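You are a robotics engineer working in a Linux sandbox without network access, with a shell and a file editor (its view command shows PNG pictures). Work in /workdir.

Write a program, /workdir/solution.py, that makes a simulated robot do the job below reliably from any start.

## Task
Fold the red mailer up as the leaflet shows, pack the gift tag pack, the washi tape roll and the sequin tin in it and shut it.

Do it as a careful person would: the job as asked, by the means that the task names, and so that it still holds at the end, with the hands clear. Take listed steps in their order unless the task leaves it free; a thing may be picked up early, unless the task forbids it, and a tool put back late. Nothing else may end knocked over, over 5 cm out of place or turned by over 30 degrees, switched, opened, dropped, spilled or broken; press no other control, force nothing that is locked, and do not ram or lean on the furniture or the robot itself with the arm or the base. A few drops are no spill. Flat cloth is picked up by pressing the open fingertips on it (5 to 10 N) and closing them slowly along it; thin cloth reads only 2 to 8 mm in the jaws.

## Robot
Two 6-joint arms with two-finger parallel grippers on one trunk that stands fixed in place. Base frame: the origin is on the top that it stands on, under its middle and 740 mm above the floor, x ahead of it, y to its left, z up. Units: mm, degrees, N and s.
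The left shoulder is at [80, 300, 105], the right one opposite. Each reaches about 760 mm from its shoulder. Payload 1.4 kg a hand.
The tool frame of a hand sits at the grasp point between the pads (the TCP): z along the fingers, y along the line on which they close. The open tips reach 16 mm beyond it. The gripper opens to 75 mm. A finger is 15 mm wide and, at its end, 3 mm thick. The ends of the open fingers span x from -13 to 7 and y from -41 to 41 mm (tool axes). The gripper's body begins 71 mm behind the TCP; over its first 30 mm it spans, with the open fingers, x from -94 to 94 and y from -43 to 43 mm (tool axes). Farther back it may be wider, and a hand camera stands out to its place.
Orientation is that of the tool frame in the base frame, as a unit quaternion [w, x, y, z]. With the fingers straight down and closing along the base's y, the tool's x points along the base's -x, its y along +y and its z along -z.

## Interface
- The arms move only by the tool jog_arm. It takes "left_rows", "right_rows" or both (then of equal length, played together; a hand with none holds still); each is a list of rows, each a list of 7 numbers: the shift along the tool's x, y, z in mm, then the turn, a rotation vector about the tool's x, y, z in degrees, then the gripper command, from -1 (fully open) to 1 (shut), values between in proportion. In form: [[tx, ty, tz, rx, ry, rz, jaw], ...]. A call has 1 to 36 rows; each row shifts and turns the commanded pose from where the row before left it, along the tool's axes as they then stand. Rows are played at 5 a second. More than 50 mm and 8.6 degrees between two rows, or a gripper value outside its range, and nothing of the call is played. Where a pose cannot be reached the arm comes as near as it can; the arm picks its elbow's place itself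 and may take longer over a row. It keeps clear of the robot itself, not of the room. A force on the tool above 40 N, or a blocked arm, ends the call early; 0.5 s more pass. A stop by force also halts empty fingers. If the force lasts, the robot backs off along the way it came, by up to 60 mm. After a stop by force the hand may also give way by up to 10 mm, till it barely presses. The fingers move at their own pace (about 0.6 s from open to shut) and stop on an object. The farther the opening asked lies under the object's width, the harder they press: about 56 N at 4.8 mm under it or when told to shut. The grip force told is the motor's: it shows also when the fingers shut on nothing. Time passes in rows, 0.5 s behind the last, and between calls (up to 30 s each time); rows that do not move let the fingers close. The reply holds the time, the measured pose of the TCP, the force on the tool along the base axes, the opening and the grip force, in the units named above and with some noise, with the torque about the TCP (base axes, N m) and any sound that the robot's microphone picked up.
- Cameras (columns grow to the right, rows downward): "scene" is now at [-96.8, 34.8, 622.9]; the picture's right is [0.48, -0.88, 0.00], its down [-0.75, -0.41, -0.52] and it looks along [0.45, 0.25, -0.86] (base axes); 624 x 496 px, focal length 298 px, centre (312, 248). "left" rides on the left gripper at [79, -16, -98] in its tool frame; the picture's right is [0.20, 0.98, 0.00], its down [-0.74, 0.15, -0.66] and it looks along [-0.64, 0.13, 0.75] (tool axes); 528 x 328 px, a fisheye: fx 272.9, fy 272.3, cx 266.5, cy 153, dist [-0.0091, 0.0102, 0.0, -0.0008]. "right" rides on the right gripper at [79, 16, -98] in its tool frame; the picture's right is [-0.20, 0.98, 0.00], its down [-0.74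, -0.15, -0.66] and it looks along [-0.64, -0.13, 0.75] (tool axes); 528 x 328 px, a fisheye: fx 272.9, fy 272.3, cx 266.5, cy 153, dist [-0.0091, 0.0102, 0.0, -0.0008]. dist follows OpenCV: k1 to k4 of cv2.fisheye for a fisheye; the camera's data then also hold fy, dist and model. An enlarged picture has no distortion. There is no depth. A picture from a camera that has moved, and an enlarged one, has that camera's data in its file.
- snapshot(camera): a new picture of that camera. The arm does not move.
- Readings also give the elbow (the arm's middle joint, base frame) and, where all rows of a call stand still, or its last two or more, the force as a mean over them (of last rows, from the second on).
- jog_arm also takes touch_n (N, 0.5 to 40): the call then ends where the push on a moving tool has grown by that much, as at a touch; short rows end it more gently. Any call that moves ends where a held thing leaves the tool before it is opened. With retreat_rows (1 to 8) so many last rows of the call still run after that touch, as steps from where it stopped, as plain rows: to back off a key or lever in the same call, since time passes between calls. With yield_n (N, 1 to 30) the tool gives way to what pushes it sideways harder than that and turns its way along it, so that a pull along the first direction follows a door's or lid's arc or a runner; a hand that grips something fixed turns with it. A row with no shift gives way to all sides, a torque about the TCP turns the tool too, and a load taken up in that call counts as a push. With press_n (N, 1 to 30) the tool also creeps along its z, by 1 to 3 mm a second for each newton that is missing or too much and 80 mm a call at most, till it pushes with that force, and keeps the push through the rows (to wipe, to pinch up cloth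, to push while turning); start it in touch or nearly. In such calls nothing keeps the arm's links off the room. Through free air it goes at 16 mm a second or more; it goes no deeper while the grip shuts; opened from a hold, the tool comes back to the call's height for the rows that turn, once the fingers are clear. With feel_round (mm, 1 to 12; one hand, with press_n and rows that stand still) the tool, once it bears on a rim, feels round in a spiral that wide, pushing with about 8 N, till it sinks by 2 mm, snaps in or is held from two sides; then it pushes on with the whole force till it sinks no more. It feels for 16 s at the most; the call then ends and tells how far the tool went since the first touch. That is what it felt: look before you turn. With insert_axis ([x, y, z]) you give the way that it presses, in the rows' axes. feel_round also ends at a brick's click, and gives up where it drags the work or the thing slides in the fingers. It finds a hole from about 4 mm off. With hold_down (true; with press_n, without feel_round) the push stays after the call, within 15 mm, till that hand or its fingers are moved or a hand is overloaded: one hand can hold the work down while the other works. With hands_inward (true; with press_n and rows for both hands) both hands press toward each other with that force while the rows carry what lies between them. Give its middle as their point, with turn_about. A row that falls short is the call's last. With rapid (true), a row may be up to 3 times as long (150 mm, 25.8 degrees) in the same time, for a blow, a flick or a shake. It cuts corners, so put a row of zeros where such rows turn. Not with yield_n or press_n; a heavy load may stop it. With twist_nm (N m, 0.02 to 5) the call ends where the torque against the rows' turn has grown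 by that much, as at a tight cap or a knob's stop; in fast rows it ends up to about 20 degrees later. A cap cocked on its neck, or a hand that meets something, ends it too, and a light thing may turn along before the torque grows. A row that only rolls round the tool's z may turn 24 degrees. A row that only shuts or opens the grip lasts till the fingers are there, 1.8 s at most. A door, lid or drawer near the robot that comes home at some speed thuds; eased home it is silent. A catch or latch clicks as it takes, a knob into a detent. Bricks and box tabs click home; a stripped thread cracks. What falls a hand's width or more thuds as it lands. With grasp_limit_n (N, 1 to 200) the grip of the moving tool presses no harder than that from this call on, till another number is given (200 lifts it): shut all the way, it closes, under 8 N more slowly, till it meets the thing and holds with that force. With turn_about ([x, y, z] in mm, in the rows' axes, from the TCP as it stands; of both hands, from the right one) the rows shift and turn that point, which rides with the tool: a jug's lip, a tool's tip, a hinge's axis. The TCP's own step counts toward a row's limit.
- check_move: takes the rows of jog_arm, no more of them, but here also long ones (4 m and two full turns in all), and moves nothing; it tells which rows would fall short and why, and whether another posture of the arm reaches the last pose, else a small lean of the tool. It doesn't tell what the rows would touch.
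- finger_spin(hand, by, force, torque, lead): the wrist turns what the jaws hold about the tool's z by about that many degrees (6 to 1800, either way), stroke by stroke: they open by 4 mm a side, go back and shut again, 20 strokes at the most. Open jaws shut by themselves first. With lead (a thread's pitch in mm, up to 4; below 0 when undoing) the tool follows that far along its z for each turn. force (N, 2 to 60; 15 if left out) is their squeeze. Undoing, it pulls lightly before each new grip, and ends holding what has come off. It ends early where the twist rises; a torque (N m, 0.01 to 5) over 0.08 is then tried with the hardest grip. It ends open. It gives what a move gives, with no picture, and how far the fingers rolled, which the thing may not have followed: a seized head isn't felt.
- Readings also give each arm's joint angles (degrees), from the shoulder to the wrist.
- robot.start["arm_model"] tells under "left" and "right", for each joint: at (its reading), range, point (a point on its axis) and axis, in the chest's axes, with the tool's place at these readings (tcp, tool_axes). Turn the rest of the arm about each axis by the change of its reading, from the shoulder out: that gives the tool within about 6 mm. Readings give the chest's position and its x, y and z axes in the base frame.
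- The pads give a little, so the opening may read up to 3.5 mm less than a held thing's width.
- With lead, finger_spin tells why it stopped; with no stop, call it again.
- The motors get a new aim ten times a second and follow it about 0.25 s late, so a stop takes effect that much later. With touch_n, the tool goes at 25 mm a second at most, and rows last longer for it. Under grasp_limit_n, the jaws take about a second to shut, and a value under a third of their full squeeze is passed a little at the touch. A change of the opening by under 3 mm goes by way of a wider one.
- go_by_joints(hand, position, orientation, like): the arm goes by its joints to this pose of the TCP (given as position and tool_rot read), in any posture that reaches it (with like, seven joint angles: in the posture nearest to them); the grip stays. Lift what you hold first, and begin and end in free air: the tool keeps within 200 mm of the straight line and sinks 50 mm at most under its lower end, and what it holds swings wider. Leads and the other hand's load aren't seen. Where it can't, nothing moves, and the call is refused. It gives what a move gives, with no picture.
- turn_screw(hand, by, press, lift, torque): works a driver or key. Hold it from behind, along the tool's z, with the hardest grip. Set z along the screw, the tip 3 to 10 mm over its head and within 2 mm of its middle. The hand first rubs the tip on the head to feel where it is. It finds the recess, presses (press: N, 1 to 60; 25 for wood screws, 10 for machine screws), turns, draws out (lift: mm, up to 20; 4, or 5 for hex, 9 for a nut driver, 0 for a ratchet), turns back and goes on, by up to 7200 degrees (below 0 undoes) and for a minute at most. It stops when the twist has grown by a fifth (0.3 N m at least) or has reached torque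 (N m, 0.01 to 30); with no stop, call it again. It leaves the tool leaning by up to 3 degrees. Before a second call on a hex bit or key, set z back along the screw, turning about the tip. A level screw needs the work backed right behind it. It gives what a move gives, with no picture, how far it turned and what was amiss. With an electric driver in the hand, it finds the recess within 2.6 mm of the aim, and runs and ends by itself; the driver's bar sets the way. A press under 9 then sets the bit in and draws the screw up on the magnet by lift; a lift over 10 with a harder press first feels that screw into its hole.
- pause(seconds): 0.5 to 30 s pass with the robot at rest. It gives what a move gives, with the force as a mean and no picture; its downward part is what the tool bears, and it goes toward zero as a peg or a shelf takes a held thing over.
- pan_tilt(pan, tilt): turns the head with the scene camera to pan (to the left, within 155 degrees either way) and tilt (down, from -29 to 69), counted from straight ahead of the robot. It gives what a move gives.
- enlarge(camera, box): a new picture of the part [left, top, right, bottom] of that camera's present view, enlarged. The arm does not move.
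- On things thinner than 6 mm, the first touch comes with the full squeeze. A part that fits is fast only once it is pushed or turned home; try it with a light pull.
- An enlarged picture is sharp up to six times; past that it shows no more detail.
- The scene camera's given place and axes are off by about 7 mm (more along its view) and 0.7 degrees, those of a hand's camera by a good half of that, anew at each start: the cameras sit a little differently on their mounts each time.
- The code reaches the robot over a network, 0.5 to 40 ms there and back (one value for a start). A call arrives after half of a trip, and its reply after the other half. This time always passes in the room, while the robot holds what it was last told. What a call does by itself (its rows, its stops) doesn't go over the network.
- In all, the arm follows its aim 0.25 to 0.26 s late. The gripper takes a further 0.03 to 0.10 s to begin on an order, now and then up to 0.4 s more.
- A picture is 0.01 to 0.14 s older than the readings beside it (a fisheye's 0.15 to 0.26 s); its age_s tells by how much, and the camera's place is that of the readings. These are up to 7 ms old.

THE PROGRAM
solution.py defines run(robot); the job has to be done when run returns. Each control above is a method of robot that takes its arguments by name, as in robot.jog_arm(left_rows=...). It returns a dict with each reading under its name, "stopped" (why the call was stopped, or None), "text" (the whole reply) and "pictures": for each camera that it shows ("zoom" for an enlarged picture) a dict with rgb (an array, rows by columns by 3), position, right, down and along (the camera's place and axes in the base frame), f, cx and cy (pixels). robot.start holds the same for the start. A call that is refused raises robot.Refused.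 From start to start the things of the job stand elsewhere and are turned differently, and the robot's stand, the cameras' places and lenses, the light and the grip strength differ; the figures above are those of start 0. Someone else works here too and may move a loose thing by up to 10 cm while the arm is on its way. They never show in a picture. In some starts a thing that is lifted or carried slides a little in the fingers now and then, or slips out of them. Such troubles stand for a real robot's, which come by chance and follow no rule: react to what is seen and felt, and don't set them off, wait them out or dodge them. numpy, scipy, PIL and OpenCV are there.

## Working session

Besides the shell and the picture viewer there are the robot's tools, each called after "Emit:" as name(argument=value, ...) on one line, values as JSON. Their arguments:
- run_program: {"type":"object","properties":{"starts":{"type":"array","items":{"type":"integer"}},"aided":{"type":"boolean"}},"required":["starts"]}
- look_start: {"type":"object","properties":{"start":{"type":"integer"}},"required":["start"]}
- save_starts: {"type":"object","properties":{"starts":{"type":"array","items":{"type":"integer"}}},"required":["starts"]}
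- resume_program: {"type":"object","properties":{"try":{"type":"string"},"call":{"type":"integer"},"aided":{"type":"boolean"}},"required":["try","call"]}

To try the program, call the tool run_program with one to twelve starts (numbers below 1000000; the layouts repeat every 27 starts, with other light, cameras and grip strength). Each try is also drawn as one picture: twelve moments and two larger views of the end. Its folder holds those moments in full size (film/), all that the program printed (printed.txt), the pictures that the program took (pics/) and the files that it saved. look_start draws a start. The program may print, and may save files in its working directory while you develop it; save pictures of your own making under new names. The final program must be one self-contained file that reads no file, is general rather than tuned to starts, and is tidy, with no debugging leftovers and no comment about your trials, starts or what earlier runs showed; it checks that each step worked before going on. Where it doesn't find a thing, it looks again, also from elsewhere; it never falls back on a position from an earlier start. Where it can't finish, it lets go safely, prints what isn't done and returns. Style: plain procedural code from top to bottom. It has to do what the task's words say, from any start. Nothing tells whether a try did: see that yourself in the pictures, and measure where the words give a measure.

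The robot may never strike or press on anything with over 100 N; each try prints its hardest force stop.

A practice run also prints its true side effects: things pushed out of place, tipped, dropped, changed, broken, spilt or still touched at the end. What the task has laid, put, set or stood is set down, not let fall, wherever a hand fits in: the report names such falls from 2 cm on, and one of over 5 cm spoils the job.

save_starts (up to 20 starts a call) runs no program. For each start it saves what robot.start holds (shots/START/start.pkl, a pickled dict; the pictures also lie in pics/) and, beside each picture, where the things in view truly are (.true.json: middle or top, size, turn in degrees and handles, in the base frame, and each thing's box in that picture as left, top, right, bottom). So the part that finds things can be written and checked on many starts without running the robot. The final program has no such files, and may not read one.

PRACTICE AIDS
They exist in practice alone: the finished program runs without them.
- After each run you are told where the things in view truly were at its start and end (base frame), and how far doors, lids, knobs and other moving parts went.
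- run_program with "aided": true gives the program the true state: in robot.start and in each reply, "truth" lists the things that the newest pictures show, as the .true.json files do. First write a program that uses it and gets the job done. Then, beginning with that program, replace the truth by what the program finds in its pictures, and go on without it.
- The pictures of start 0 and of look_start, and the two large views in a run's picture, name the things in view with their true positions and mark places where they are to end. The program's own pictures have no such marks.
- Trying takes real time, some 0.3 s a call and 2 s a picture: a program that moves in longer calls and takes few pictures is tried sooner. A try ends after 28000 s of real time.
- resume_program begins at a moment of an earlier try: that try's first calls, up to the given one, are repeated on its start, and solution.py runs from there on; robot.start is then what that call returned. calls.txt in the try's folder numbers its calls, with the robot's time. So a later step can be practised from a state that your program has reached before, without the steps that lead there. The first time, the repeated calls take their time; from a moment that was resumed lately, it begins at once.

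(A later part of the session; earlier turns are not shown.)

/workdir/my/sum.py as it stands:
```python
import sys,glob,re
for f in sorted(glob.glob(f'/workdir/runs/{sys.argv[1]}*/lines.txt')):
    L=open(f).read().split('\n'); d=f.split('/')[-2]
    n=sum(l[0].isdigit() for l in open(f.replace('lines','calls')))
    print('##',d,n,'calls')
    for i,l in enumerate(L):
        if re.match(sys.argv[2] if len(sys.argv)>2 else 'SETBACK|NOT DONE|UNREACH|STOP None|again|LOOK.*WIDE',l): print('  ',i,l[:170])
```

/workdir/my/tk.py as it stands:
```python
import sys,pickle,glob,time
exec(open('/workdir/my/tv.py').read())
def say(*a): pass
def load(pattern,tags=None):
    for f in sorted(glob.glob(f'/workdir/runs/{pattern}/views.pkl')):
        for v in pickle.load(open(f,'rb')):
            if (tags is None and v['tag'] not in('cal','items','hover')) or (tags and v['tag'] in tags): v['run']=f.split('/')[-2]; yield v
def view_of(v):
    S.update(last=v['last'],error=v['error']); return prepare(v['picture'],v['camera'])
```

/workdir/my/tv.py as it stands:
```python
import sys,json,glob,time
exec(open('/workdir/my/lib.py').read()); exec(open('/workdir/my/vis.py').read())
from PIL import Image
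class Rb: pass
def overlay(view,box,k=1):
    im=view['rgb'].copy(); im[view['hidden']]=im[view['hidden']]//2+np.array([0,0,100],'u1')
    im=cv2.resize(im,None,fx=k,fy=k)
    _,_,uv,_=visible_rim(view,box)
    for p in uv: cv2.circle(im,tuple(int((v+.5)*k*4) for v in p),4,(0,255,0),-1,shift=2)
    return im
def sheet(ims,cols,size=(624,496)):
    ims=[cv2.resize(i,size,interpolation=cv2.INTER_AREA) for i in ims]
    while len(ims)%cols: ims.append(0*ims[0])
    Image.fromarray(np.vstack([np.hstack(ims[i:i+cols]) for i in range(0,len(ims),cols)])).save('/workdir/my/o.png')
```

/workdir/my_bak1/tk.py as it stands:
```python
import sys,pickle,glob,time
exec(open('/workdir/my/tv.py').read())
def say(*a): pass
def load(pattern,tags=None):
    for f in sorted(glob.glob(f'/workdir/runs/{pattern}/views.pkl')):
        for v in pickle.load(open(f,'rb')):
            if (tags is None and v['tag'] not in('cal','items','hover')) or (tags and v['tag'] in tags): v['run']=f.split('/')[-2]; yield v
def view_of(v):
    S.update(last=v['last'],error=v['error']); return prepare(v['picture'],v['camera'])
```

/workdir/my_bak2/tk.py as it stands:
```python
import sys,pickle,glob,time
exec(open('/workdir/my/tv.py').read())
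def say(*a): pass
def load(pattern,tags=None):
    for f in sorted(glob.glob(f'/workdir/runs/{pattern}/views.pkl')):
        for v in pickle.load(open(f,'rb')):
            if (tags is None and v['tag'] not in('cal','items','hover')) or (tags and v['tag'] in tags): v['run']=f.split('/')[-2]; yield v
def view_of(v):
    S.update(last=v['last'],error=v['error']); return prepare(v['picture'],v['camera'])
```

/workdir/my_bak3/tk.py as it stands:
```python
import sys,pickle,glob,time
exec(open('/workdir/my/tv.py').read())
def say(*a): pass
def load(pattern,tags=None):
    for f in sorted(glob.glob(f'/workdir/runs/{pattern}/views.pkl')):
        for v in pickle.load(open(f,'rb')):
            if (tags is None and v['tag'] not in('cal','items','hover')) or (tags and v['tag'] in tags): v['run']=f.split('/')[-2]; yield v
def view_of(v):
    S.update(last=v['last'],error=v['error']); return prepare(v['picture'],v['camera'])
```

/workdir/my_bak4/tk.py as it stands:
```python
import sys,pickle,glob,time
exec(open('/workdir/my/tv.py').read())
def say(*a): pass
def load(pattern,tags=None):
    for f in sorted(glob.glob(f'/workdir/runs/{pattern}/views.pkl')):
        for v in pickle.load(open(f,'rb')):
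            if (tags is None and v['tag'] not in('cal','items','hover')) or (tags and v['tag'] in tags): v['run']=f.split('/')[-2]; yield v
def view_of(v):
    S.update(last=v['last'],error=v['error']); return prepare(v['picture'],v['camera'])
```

```bash
cd /workdir; python3 my/sum.py 081 'SETBACK|NOT DONE|UNREACH|STOP None|again|LOOK.*WIDE|INBOX' | cut -c1-140 | sed 's/np.float64//; s/array//g' | head -80; for s in 50 31 32; do echo == $s; grep -n -A200 "^behind r" runs/081_start$s/lines.txt | tail -n +1 | awk '/LOOK close_lid/{f=1} f' | cut -c1-130 | grep -v "HEARD\|STOP st" | head -27; done
```

```text
## 081_start29 530 calls
   72 LOOK bend_back (276,-74,-6) F49 T7 B23 L4 mis845 WIDE | err F+14
   185 INBOX gift tag pack (0.647651731967926, ([272.8,  43.5,   6. ]), np.int64(180)) (([273.6,  44.4,  11. ]), 176.0, 0)
   195 INBOX washi tape roll (0.5687108635902405, ([301.8, -14.2,   6. ]), None) (([300.9, -14.5,  11. ]), -111.0, 0)
   204 INBOX sequin tin (0.20159532129764557, ([256.7, -39.5,   6. ]), None) (([255. , -40.7,  11. ]), -119.0, 0)
## 081_start30 515 calls
   161 INBOX gift tag pack (0.706272542476654, ([277.9,  44.6,   6. ]), np.int64(-6)) (([276.4,  45.3,  11. ]), -5.0, 0)
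   166 SETBACK fetch nothing in the fingers
   182 INBOX washi tape roll (0.6041771769523621, ([304.9, -15.4,   6. ]), None) (([305.1, -15.8,  11. ]), -27.0, 0)
   191 INBOX sequin tin (0.2190789431333542, ([257.3, -38.9,   6. ]), None) (([256. , -39.6,  11. ]), 23.0, 0)
## 081_start31 611 calls
   171 INBOX gift tag pack (0.7391603589057922, ([279.9,  43.1,   6. ]), np.int64(174)) (([281.3,  42.6,  11. ]), 172.0, 0)
   181 INBOX washi tape roll (0.5990652441978455, ([304.5, -12.7,   6. ]), None) (([304.1, -14. ,  11. ]), 113.0, 0)
   190 INBOX sequin tin (-0.049680620431900024, ([254. , -35.4,   6. ]), None) (([249.4, -36.8,  11. ]), 129.0, 0)
   258 SETBACK close_lid the lid does not go down
   259 UNREACH right 6 7 (([ -23.5,   30.6,   90. ,  110.3,   43.8, -101.7]), (-22.308361062048192))
   260 UNREACH right 0 20 (([-22.3,  28.3,  91.2, 108. ,  41.7, -96.6]), (-20.049948452023116))
   265 UNREACH left 18 19 (([ -4.6,  -2.3,  99.6,  89.1, -44.6,  99.1]), (-1.1342084508265344))
   269 SETBACK close_lid the lid does not go down
   270 UNREACH right 6 7 (([-32.1,  20.8, 103.2, 104.5,  44.5, -99.1]), (-16.500209401937838))
   271 UNREACH right 0 19 (([-30.4,  18.9, 103.7, 102.6,  42.1, -93.8]), (-14.601410564404034))
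   273 UNREACH left 21 22 (([ -7.7,  12.5,  83.9,  98.6, -43. , 111.4]), (-10.565650553955791))
   275 UNREACH left 0 22 (([ -7.3,  11.3,  85.3,  97. , -41. , 106.3]), (-9.046307749755357))
   278 UNREACH left 21 22 (([ -7.6,  13.4,  82.8,  99.6, -42.7, 112.8]), (-11.64376003381362))
   280 UNREACH left 0 16 (([-12.7,  11.1,  86. ,  95.7, -39. , 109. ]), (-7.749382036279172))
   283 SETBACK close_lid the lid does not go down
   284 UNREACH right 6 7 (([-43.8,   9.2, 117.3,  99.2,  47. , -95.8]), (-11.168276898657112))
   285 UNREACH right 0 19 (([-41.5,   7.8, 116.8,  97.9,  44.5, -90.8]), (-9.855849449650279))
   287 UNREACH left 23 24 (([ -9.4,  24.8,  68. , 108.8, -40.5, 121.4]), (-20.756292255487963))
   289 UNREACH left 0 24 (([ -9. ,  23.2,  69.9, 106.9, -38.8, 116.3]), (-18.938951280740355))
   290 STOP None ["row 12 (row 12: the arm would meet the robot's body; short by 15.0 mm and 2.0 degrees)"]
   293 UNREACH left 23 24 (([ -9.5,  25. ,  67.8, 108.9, -40.4, 121.6]), (-20.945098579518813))
   295 UNREACH left 0 14 (([-14.8,  20.9,  72.8, 103.9, -36.9, 117.5]), (-15.900422801629134))
   298 STOP None ["row 3 (row 3: the arm would meet the robot's body; short by 20.0 mm and 0.0 degrees)"]
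   300 UNREACH left 23 24 (([-10.8,  31. ,  58.9, 113.2, -39.8, 123.7]), (-25.209188012490273))
   302 UNREACH left 0 24 (([-10.4,  29.1,  61.2, 111.2, -38.1, 118.5]), (-23.206309714534257))
## 081_start32 539 calls
   164 INBOX gift tag pack (0.7508252859115601, ([277.7,  40.4,   6. ]), np.int64(174)) (([278.6,  40.1,  11. ]), 173.0, 0)
   174 INBOX washi tape roll (0.5861199498176575, ([303. , -19.9,   6. ]), None) (([303.8, -20.9,  11. ]), 109.0, 0)
   183 INBOX sequin tin (0.12375454604625702, ([255. , -41.9,   6. ]), None) (([252.9, -43. ,  11. ]), 117.0, 0)
   229 LOOK wings (265,-12,252) F90 T50 B85 w+93 w-93 mis1535 WIDE | err
   251 SETBACK close_lid the lid does not go down
   252 UNREACH right 6 7 (([ -22.6,   33.5,   85.5,  112. ,   44.2, -102.1]), (-24.007730258728103))
   253 UNREACH right 0 20 (([-21.5,  31.1,  86.9, 109.7,  42. , -97. ]), (-21.664349188868982))
   262 UNREACH left 18 19 (([ -5.2,  -0.2,  97.5,  88.2, -44.7,  97.8]), (-0.16622049548332996))
## 081_start33 515 calls
   51 LOOK bend_back (265,70,184) F49 T16 mis606 WIDE | err F+16 T-6
   59 LOOK bend_back (265,67,184) F49 T4 B25 mis785 WIDE | err F+17
   175 INBOX gift tag pack (0.5942943096160889, ([273.1,  37.5,   6. ]), np.int64(0)) (([270.3,  37.8,  11. ]), -2.0, 0)
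   185 INBOX washi tape roll (0.6049259901046753, ([304.3, -20.3,   6. ]), None) (([305.1, -20.3,  11. ]), -62.0, 0)
   194 INBOX sequin tin (0.21953172981739044, ([256.1, -44.3,   6. ]), None) (([254. , -44.2,  11. ]), -65.0, 0)
   240 LOOK wings (263,-14,251) F91 T55 B88 w+93 w-93 mis817 WIDE | err
## 081_start36 518 calls
   180 INBOX gift tag pack (0.6673320531845093, ([272.4,  41.7,   6. ]), np.int64(176)) (([274.9,  40.9,  11. ]), 175.0, 0)
   190 INBOX washi tape roll (0.5889872312545776, ([303.5, -15. ,   6. ]), None) (([303.9, -16.1,  11. ]), -153.0, 0)
   199 INBOX sequin tin (0.33182865381240845, ([255.5, -39.1,   6. ]), None) (([255. , -40.2,  11. ]), 178.0, 0)
## 081_start37 517 calls
   177 INBOX gift tag pack (0.8228837251663208, ([281. ,  45.2,   6. ]), np.int64(-6)) (([279.3,  45.4,  11. ]), -5.0, 0)
   187 INBOX washi tape roll (0.5893754959106445, ([306.1, -11.7,   6. ]), None) (([305.6, -11.5,  11. ]), 0.0, 0)
   196 INBOX sequin tin (0.42003607749938965, ([260.1, -34.8,   6. ]), None) (([258.7, -35.7,  11. ]), 20.0, 0)
## 081_start40 497 calls
   161 INBOX gift tag pack (0.759179949760437, ([281.3,  36.8,   6. ]), np.int64(-6)) (([279.3,  37. ,  11. ]), -8.0, 0)
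   171 INBOX washi tape roll (0.5891225934028625, ([306.2, -20.9,   6. ]), None) (([306. , -21.7,  11. ]), -12.0, 0)
   180 INBOX sequin tin (0.14645902812480927, ([258.3, -43.5,   6. ]), None) (([254.2, -44.3,  11. ]), 38.0, 0)
## 081_start41 519 calls
   167 INBOX gift tag pack (0.5852019190788269, ([276.8,  44.7,   6. ]), np.int64(0)) (([273.9,  43.2,  11. ]), -6.0, 0)
   177 INBOX washi tape roll (0.5922214388847351, ([307.9, -19.5,   6. ]), None) (([307.6, -19.9,  11. ]), -78.0, 0)
   190 INBOX sequin tin (0.3603721857070923, ([260.9, -40.8,   6. ]), None) (([258.6, -41.7,  11. ]), -78.0, 0)
## 081_start42 544 calls
   163 LOOK erect_side (280,-5,268) F91 B87 mis1084 WIDE | err t-+25 i--20 w--48
   181 LOOK fetch (279,-5,268) F91 B87 mis1103 WIDE | err w--48
   186 LOOK pack (280,-5,268) F90 B87 mis1136 WIDE | err w--48
   188 INBOX gift tag pack (0.7402708530426025, ([281.3,  41.2,   6. ]), np.int64(172)) (([282.1,  41.2,  11. ]), 173.0, 0)
   193 LOOK fetch (280,-5,268) F90 B87 mis1111 WIDE | err w--48
   196 LOOK pack (280,-5,268) F90 B87 mis766 WIDE | err w--48
   198 INBOX washi tape roll (0.5835250616073608, ([302.7, -17.7,   6. ]), None) (([303.6, -19. ,  11. ]), 138.0, 0)
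   202 LOOK fetch (280,-5,268) F90 B87 mis1099 WIDE | err w--48
   207 INBOX sequin tin (0.10383200645446777, ([253.8, -39.2,   6. ]), None) (([252.4, -41.6,  11. ]), 103.0, 0)
   219 UNREACH left 10 11 (([ -0.8,  31.9,  79.8,  99. , -69. , 122.4]), (-10.973343909587541))
   220 UNREACH left 0 2 (([ -3. ,  29.8,  82.2,  93.4, -70. , 116.8]), (-5.361202623653796))
== 50
229-LOOK close_lid (259,-12,250) F91 T54 B84 w+93 w-93 mis244  | err
230-LOOK close_lid* (258,-15,251) F91 T51 B85 w+93 w-93 mis0  | err
231-over l 42,79,225 F 0,1,2 w60 (258,-13,250) F89 B84 T56 w+92 w-95
232-lower l 43,11,197 F 1,2,2 w60 (258,-13,250) F89 B87 L10 T78 w+92 w-95
233-lower l 43,-19,177 F 0,0,2 w60 (258,-13,250) F89 B91 L17 T85 w+92 w-95
234-lower l 41,-54,146 F 1,1,2 w60 (259,-14,250) F89 B91 L33 T86 w+92 w-95
235-lower l 41,-50,140 F 0,0,4 w52 (259,-14,250) F89 B91 L36 T89 w+92 w-95
236-lower l 42,-41,132 F -1,-1,3 w39 (262,-15,250) F89 B91 L42 T102 w+92 w-95
237-lower l 42,-43,107 F -0,-4,3 w41 (263,-15,250) F89 B91 L52 T116 w+92 w-95
238-lower l 43,-44,86 F 1,-2,3 w41 (263,-15,249) F89 B91 L62 T121 w+92 w-95
239-enter l 41,-14,91 F 2,-0,4 w40 (264,-14,249) F89 B91 L73 T118 w+92 w-95
240-enter l 39,-16,85 F 0,-2,1 w43 (264,-13,249) F87 B91 L78 T102 w+92 w-95
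241-enter l 39,-12,79 F -0,-1,2 w58 (264,-12,249) F85 B91 L82 T95 w+92 w-95
242-enter l 38,-9,77 F -2,-1,4 w72 (264,-12,249) F85 B91 L84 T94 w+92 w-95
243-shut l 38,-10,75 F -1,-1,17 w72 (264,-12,249) F85 B91 L84 T94 w+92 w-95
244-off l 38,-55,91 F -0,1,-1 w72 (264,-12,249) F85 B91 L83 T94 w+92 w-95
245-LOOK lid_angle (264,-10,249) F87 T91 B91 L87 w+93 w-93 mis101  | err
246-LOOK lid_angle* (263,-12,249) F87 T86 B90 L84 w+93 w-93 mis0  | err T-8
247-squared l 36,-67,44 F -2,-6,0 w0 (266,-12,248) F85 B91 L83 T95 w+92 w-95
248-pressed l 32,-42,78 F -0,-3,14 w0 (266,-12,248) F85 B91 L84 T94 w+92 w-95
249-SETBACK close_lid the lid does not go down
250-UNREACH right 6 7 (array([ -23.6,   32.6,   87. ,  111.7,   43.7, -102.5]), np.float64(-23.719375795545304))
251-UNREACH right 0 20 (array([-22.4,  30.3,  88.4, 109.4,  41.5, -97.3]), np.float64(-21.39041244884531))
252-LOOK lid_angle (253,-6,244) F86 T86 B90 L87 w+93 w-93 mis82  | err T-8
253-LOOK lid_angle* (253,-8,245) F86 T87 B90 L84 w+93 w-93 mis0  | err T-7
254:behind r 45,68,40 F -0,2,0 w0 (250,-6,242) F85 B91 L83 T94 w+92 w-95
255-LOOK close_lid (250,-5,242) F86 T87 B91 L84 w+93 w-93 mis95  | err T-7
== 31
239-LOOK close_lid (259,-11,249) F91 T55 B92 L-6 w+93 w-93 mis157  | err L-7
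240-LOOK close_lid* (258,-13,249) F91 T53 B89 w+93 w-93 mis0  | err
241-over l 40,68,223 F 0,3,1 w60 (259,-12,249) F89 B87 T55 w+92 w-94
242-lower l 43,7,197 F -1,2,2 w60 (259,-12,249) F89 B87 L10 T75 w+92 w-94
243-lower l 43,-23,176 F 0,1,2 w60 (259,-12,249) F89 B91 L18 T82 w+92 w-94
244-lower l 42,-56,146 F -0,1,2 w60 (260,-12,248) F89 B91 L33 T82 w+92 w-94
245-lower l 41,-52,139 F 1,0,4 w52 (260,-12,248) F89 B91 L37 T85 w+92 w-94
246-lower l 40,-45,131 F -1,-3,3 w40 (261,-13,248) F89 B91 L44 T93 w+92 w-94
247-lower l 38,-50,103 F 0,-3,3 w40 (264,-15,249) F89 B91 L57 T105 w+92 w-94
248-lower l 39,-51,82 F 2,-4,3 w42 (265,-15,249) F89 B91 L67 T113 w+92 w-94
249-enter l 39,-20,90 F 2,-1,4 w41 (266,-15,249) F89 B91 L74 T111 w+92 w-94
250-enter l 37,-17,86 F -0,-1,1 w43 (265,-13,248) F84 B91 L77 T97 w+92 w-94
251-enter l 37,-12,83 F 0,-0,3 w57 (265,-12,248) F84 B91 L78 T97 w+92 w-94
252-enter l 36,-9,76 F -1,-1,2 w72 (265,-12,248) F84 B91 L83 T94 w+92 w-93
253-shut l 36,-9,73 F 1,-1,14 w72 (265,-12,248) F84 B91 L84 T94 w+92 w-92
254-off l 38,-51,93 F -0,1,0 w72 (265,-12,247) F84 B91 L84 T94 w+92 w-93
255-LOOK lid_angle (263,-10,247) F91 T90 B90 L90 w+93 w-93 mis95  | err F+7 L+6
256-LOOK lid_angle* (262,-11,247) F91 T91 B89 L85 w+93 w-93 mis0  | err F+7
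257-squared l 34,-67,46 F -2,-7,-0 w0 (265,-12,247) F84 B91 L83 T94 w+92 w-93
258-pressed l 36,-40,75 F 0,-3,11 w0 (264,-12,246) F84 B91 L84 T94 w+92 w-93
259-SETBACK close_lid the lid does not go down
260-UNREACH right 6 7 (array([ -23.5,   30.6,   90. ,  110.3,   43.8, -101.7]), np.float64(-22.308361062048192))
261-UNREACH right 0 20 (array([-22.3,  28.3,  91.2, 108. ,  41.7, -96.6]), np.float64(-20.049948452023116))
262-LOOK lid_angle (250,-5,242) F90 T79 B91 L73 w+93 w-93 mis77  | err F+7 L-10 T-15
263-LOOK lid_angle* (249,-7,241) F90 T90 B90 L84 w+93 w-93 mis0  | err F+7 x-3
264:behind r 46,68,34 F -1,3,-1 w0 (246,-4,239) F84 B91 L84 T94 w+92 w-93
265-LOOK close_lid (246,-2,239) F90 T90 B92 L84 w+93 w-93 mis46  | err F+6
== 32
232-LOOK close_lid (263,-11,251) F90 T50 B85 w+93 w-93 mis382  | err
233-LOOK close_lid* (263,-14,251) F90 T51 B85 w+93 w-93 mis0  | err
234-over l 40,79,224 F -0,0,-0 w60 (264,-12,250) F89 B84 T56 w+94 w-94
235-lower l 43,11,198 F -0,3,2 w60 (264,-12,250) F89 B86 L9 T78 w+94 w-94
236-lower l 43,-20,176 F -0,-0,1 w60 (264,-12,250) F89 B91 L16 T87 w+94 w-94
237-lower l 43,-52,147 F 0,1,3 w60 (264,-12,250) F89 B91 L31 T87 w+94 w-94
238-lower l 43,-47,142 F 1,-1,4 w52 (264,-12,250) F89 B91 L33 T92 w+94 w-94
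239-lower l 41,-40,131 F -1,-3,2 w41 (267,-13,250) F89 B91 L42 T101 w+94 w-94
240-lower l 41,-45,106 F -0,-3,3 w40 (270,-14,250) F89 B91 L54 T111 w+94 w-94
241-lower l 42,-46,83 F 1,-2,3 w41 (271,-14,250) F89 B91 L64 T120 w+94 w-94
242-enter l 42,-15,89 F 4,1,3 w40 (271,-13,250) F89 B91 L74 T118 w+94 w-94
243-enter l 40,-16,86 F -1,-3,2 w44 (271,-12,250) F88 B91 L76 T101 w+94 w-94
244-enter l 40,-14,80 F -1,-2,3 w57 (272,-12,250) F86 B91 L81 T96 w+94 w-94
245-enter l 39,-10,76 F -0,-1,3 w72 (272,-12,250) F86 B91 L84 T94 w+94 w-92
246-shut l 40,-10,73 F 1,-1,15 w72 (272,-12,250) F86 B91 L84 T94 w+94 w-92
247-off l 38,-53,90 F -0,-0,-1 w72 (271,-12,250) F86 B91 L84 T94 w+94 w-93
248-LOOK lid_angle (272,-11,250) F90 T66 B93 L66 w+93 w-93 mis114  | err L-18 T-29
249-LOOK lid_angle* (269,-13,250) F90 T87 B90 L85 w+93 w-93 mis0  | err T-7
250-squared l 38,-65,44 F -1,-8,-1 w0 (271,-12,249) F86 B91 L83 T95 w+94 w-93
251-pressed l 37,-39,75 F -1,-3,12 w0 (271,-12,248) F86 B91 L84 T94 w+94 w-93
252-SETBACK close_lid the lid does not go down
253-UNREACH right 6 7 (array([ -22.6,   33.5,   85.5,  112. ,   44.2, -102.1]), np.float64(-24.007730258728103))
254-UNREACH right 0 20 (array([-21.5,  31.1,  86.9, 109.7,  42. , -97. ]), np.float64(-21.664349188868982))
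255-LOOK lid_angle (258,-7,245) F87 T86 B91 L87 w+93 w-93 mis86  | err T-8
256-LOOK lid_angle* (257,-10,245) F87 T88 B91 L83 w+93 w-93 mis0  | err T-6
257:behind r 46,67,38 F -1,3,-0 w0 (256,-7,243) F85 B91 L84 T94 w+94 w-93
258-LOOK close_lid (256,-6,243) F86 T88 B92 L83 w+93 w-93 mis94  | err T-6
```

```bash
cd /workdir; cat > /tmp/t4.py <<'EOF'
import pickle,sys,glob,numpy as np
np.set_printoptions(precision=0,suppress=True,linewidth=200)
for d in sorted(glob.glob('/workdir/runs/081*')):
    L=pickle.load(open(d+'/log.pkl','rb')); o=[]
    for want in ('packed','L:close_lid'):
        e=[e for e in L if want in e.get('tags',[])][0]
        if want=='packed': e=L[L.index(e)+3] if False else e
        K=e['known']; m=K['red mailer']; a=np.radians(m['yaw']); B=np.array([[np.cos(a),-np.sin(a)],[np.sin(a),np.cos(a)]])
        for n in ('gift tag pack','washi tape roll','sequin tin'):
            o.append(str(B.T@(np.array(K[n]['centre'][:2])-m['centre'][:2]))+(' %d'%((K[n]['yaw']-m['yaw'])%180-90) if 'pack' in n else ''))
        o.append('|')
    print(d[-7:],*o)
EOF
python3 /tmp/t4.py; ls runs/081_start50/pics | tail -12; python3 - <<'EOF'
exec(open('/workdir/my/tk.py').read())
ims=[]
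for v in load('081_start50',['close_lid','lid_angle']):
    view=view_of(v); ims.append(overlay(view,v['est']) if len(ims)%4>1 else view['rgb'])
sheet(ims[:4],2,(780,560))
EOF
```

```text
start29 [-54.  -5.] -2 [10. 22.] [ 36. -24.] | [-54. -10.] -1 [10. 20.] [ 36. -29.] |
start30 [-53.  -4.] -3 [12. 25.] [ 36. -23.] | [-54.  -7.] -2 [11. 23.] [ 35. -29.] |
start31 [-55.   1.] -4 [10. 26.] [ 32. -29.] | [-55.  -2.] -4 [ 9. 24.] [ 33. -35.] |
start32 [-54.   2.] -7 [11. 27.] [ 33. -24.] | [-54.  -3.] -6 [11. 24.] [ 32. -29.] |
start33 [-53. -10.] 1 [11. 26.] [ 34. -25.] | [-53. -11.] 1 [11. 25.] [ 34. -26.] |
start36 [-53.  -4.] -3 [11. 26.] [ 35. -23.] | [-53. -11.] -3 [13. 24.] [ 36. -32.] |
start37 [-52.   0.] -3 [12. 27.] [ 35. -20.] | [-52.  -2.] -2 [11. 28.] [ 36. -20.] |
start40 [-54.  -2.] -3 [11. 25.] [ 32. -26.] | [-54.  -8.] -2 [10. 23.] [ 32. -32.] |
start41 [-51.  -6.] -5 [13. 28.] [ 34. -21.] | [-51.  -8.] -4 [12. 28.] [ 34. -23.] |
start42 [-51.   0.] -6 [13. 22.] [ 36. -28.] | [-52.  -5.] -6 [12. 20.] [ 36. -33.] |
start44 [-53.  -7.] -4 [12. 20.] [ 33. -23.] | [-53. -12.] -3 [11. 18.] [ 33. -28.] |
start50 [-54. -14.] -3 [10. 26.] [ 34. -23.] | [-54. -18.] -4 [10. 24.] [ 33. -29.] |
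624_zoom.json
624_zoom.png
628_left.json
628_left.png
634_zoom.json
634_zoom.png
637_left.json
637_left.png
660_zoom.json
660_zoom.png
663_left.json
663_left.png
```

View /workdir/my/o.png

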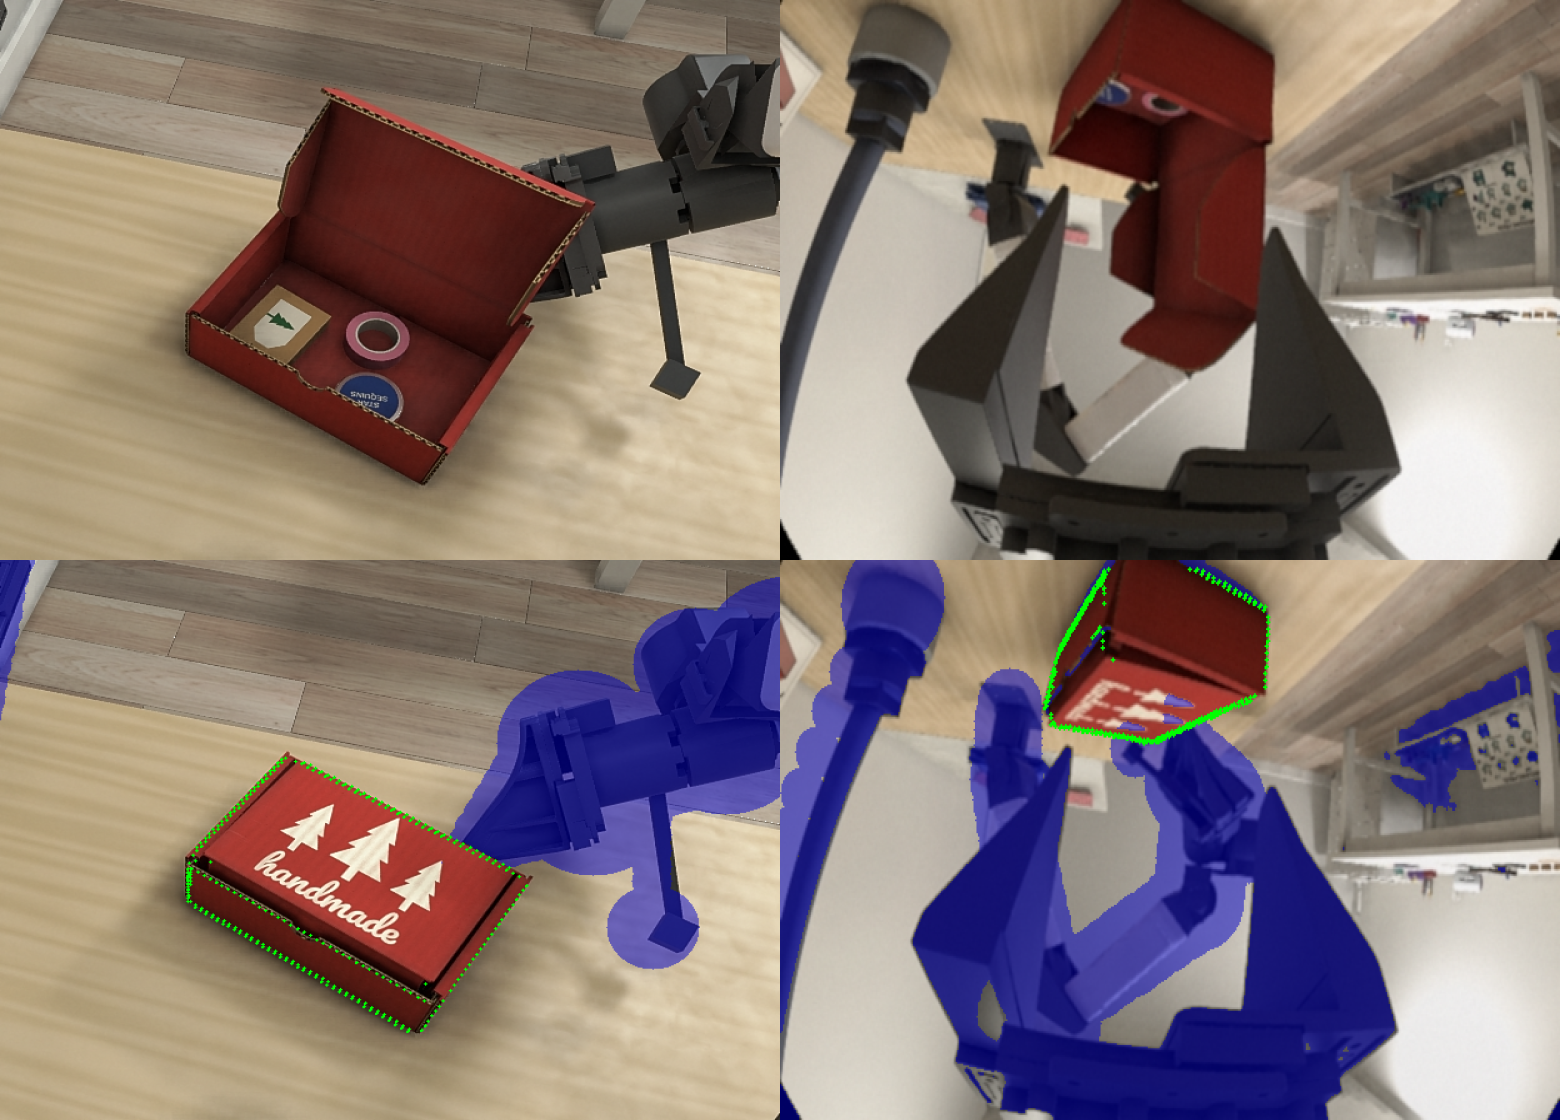

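```bash
cd /workdir; cat > /tmp/t4.py <<'EOF'
import pickle,sys,glob,numpy as np
np.set_printoptions(precision=0,suppress=True,linewidth=200)
for s in (36,32,42,31):
    L=pickle.load(open(f'/workdir/runs/081_start{s}/log.pkl','rb')); o=[]; last=None; tag=''
    i=[k for k,e in enumerate(L) if 'packed' in e.get('tags',[])][0]
    for e in L[i:i+105]:
        K=e['known']; m=K['red mailer']; a=np.radians(m['yaw']); B=np.array([[np.cos(a),-np.sin(a)],[np.sin(a),np.cos(a)]])
        v=B.T@(np.array(K['sequin tin']['centre'][:2])-m['centre'][:2]); tag=e.get('tags',[tag])[0]
        if last is None or abs(v[1]-last)>1.5 or m['tilt']>1: o.append(f"{tag}:{v[1]:.0f}"+(f"/t{m['tilt']}" if m['tilt'] else '')); last=v[1]
    print(s,*o)
EOF
python3 /tmp/t4.py; sed -n '/INBOX sequin/,/LOOK close_lid/p' runs/081_start36/lines.txt | cut -c1-110 | awk 'NR>1 && $2!="r"'; sed -n 209,228p runs/081_start42/lines.txt | cut -c1-130
```

```text
36 packed:-23 pinched:-25 bent:-27/t1 4s:-30 L:fold_wings:-32
32 packed:-24 bent:-26 bent:-28/t1 easing:-29
42 packed:-28 pinched:-26 bent:-28 bent:-30 over:-32 easing:-34 squared:-32
31 packed:-29 bent:-31 bent:-33/t1 over:-35
astride l -118,69,131 F -0,2,0 w56 (278,-5,270) F90 B86
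pinched l -118,65,131 F -1,2,1 w2 (282,-5,270) F90 B86 L4
 r 116,66,132 F 1,1,-1 w2 (282,-5,270) F90 B86 L4
bent l -70,37,134 F -4,1,-1 w2 (281,-2,269) F90 B86 L3 w+32 w-122
 r 111,50,132 F -1,1,1 w2 (281,-2,269) F90 B86 L3 w+32 w-122
bent l -103,38,134 F 3,3,2 w2 (281,-3,269) F90 B86 L3 w+120 w-58
 r 73,39,133 F 3,-1,-1 w2 (281,-3,269) F90 B86 L3 w+120 w-58
bent l -104,36,133 F 1,1,1 w2 (283,-3,269) F90 B86 w+58 w-59
 r 102,41,135 F -1,1,0 w2 (283,-3,269) F90 B86 w+58 w-59
free l -204,14,133 F 2,-1,-2 w40 (283,-2,269) F90 B86 w+58 w-59
LOOK fold_wings (283,-1,270) F91 B87 w+58 w-58 mis0  | err
by l -126,36,135 F -0,0,-1 w62 (283,-2,269) F90 B86 w+58 w-59
pushed l -85,32,139 F -3,2,1 w62 (281,-1,269) F90 B86 w+97 w-95
pushed l -73,35,138 F -2,1,-0 w62 (281,-2,269) F90 B86 w+116 w-115
over l -60,31,139 F -1,-0,-0 w42 (287,-2,268) F90 B86 w+130 w-128
over l -52,38,141 F -3,2,1 w30 (286,-1,267) F90 B86 L3 w+147 w-143
over l -49,50,140 F -1,-2,1 w16 (283,-2,268) F90 B86 L3 w+160 w-162
4s l -48,51,140 F -2,-2,-0 w18 (282,-2,268) F90 B86 w+162 w-160
easing l -52,48,139 F 0,0,1 w24 (282,-4,269) F90 B86 w+155 w-154
easing l -60,40,136 F 1,2,0 w31 (284,-4,268) F90 B86 w+144 w-138
easing l -73,34,132 F 0,1,-1 w35 (285,-4,268) F90 B86 w+128 w-120
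eased l -107,34,133 F 1,-3,-1 w35 (282,-6,268) F90 B86 w+94 w-93
free l -162,32,134 F 2,-2,-1 w35 (282,-6,268) F90 B86 w+94 w-93
LOOK fold_wings (281,-4,268) F91 B88 w+98 w-98 mis0  | err
LOOK bend_tuck (282,-15,271) F91 B88 w+93 w-93 mis0  | err
pinched l -56,74,216 F 0,1,-0 w2 (283,-17,271) F89 B86 T4 w+94 w-93
tuck l -57,67,209 F -2,-0,3 w2 (283,-18,271) F89 B84 T41 w+94 w-93
tuck l -57,74,184 F -2,-2,3 w2 (284,-18,270) F89 B84 L-11 T98 w+94 w-93
5s l -57,74,184 F -2,-2,3 w2 (284,-18,270) F89 B84 L-11 T98 w+94 w-93
free l -112,22,215 F 1,0,-1 w40 (283,-18,271) F89 B84 T51 w+94 w-93
LOOK bend_tuck (281,-16,271) F91 T54 B86 w+93 w-93 mis0  | err
LOOK wings (264,-16,251) F90 T52 B86 w+93 w-93 mis79  | err
LOOK close_lid (260,-13,249) F90 T52 B86 w+93 w-93 mis0  | err
astride l -116,75,132 F 0,2,0 w56 (280,-6,270) F90 B86 w-48
pinched l -117,71,132 F 0,1,1 w0 (282,-7,270) F90 B86 L4 w-48
 r 116,65,132 F -1,1,1 w2 (282,-7,270) F90 B86 L4 w-48
bent l -81,28,137 F -5,-2,-1 w0 (289,-5,265) F90 B86 L3 w+30 w-118
 r 111,51,132 F 2,2,1 w2 (289,-5,265) F90 B86 L3 w+30 w-118
bent l -98,7,134 F 0,1,0 w0 (299,2,258) F90 B86 L3 w+110 w-61
 r 76,37,133 F 3,-0,-2 w2 (299,2,258) F90 B86 L3 w+110 w-61
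bent l -96,6,134 F -1,1,0 w0 (303,4,259) F90 B86 L3 w+48 w-61
 r 107,42,134 F -0,-1,-2 w2 (303,4,259) F90 B86 L3 w+48 w-61
free l -192,-31,134 F 1,-1,0 w40 (303,4,259) F90 B86 L3 w+48 w-61
LOOK fold_wings (303,4,258) F89 B88 w+49 w-61 mis0  | err L-5
UNREACH left 10 11 (array([ -0.8,  31.9,  79.8,  99. , -69. , 122.4]), np.float64(-10.973343909587541))
UNREACH left 0 2 (array([ -3. ,  29.8,  82.2,  93.4, -70. , 116.8]), np.float64(-5.361202623653796))
by l -123,49,129 F -1,2,1 w62 (303,4,259) F90 B86 w+48 w-61
by r 129,39,133 F 0,2,-0 w62 (303,4,259) F90 B86 w+48 w-61
pushed l -83,33,136 F -2,2,-0 w62 (302,5,260) F90 B86 w+92 w-98
pushed r 88,28,136 F 1,2,0 w62 (302,5,260) F90 B86 w+92 w-98
pushed l -73,35,136 F -3,3,-0 w62 (300,3,259) F90 B86 w+111 w-115
pushed r 74,32,136 F 3,-1,-1 w62 (300,3,259) F90 B86 w+111 w-115
over l -56,31,138 F -2,3,1 w41 (307,3,260) F90 B86 w+126 w-130
```

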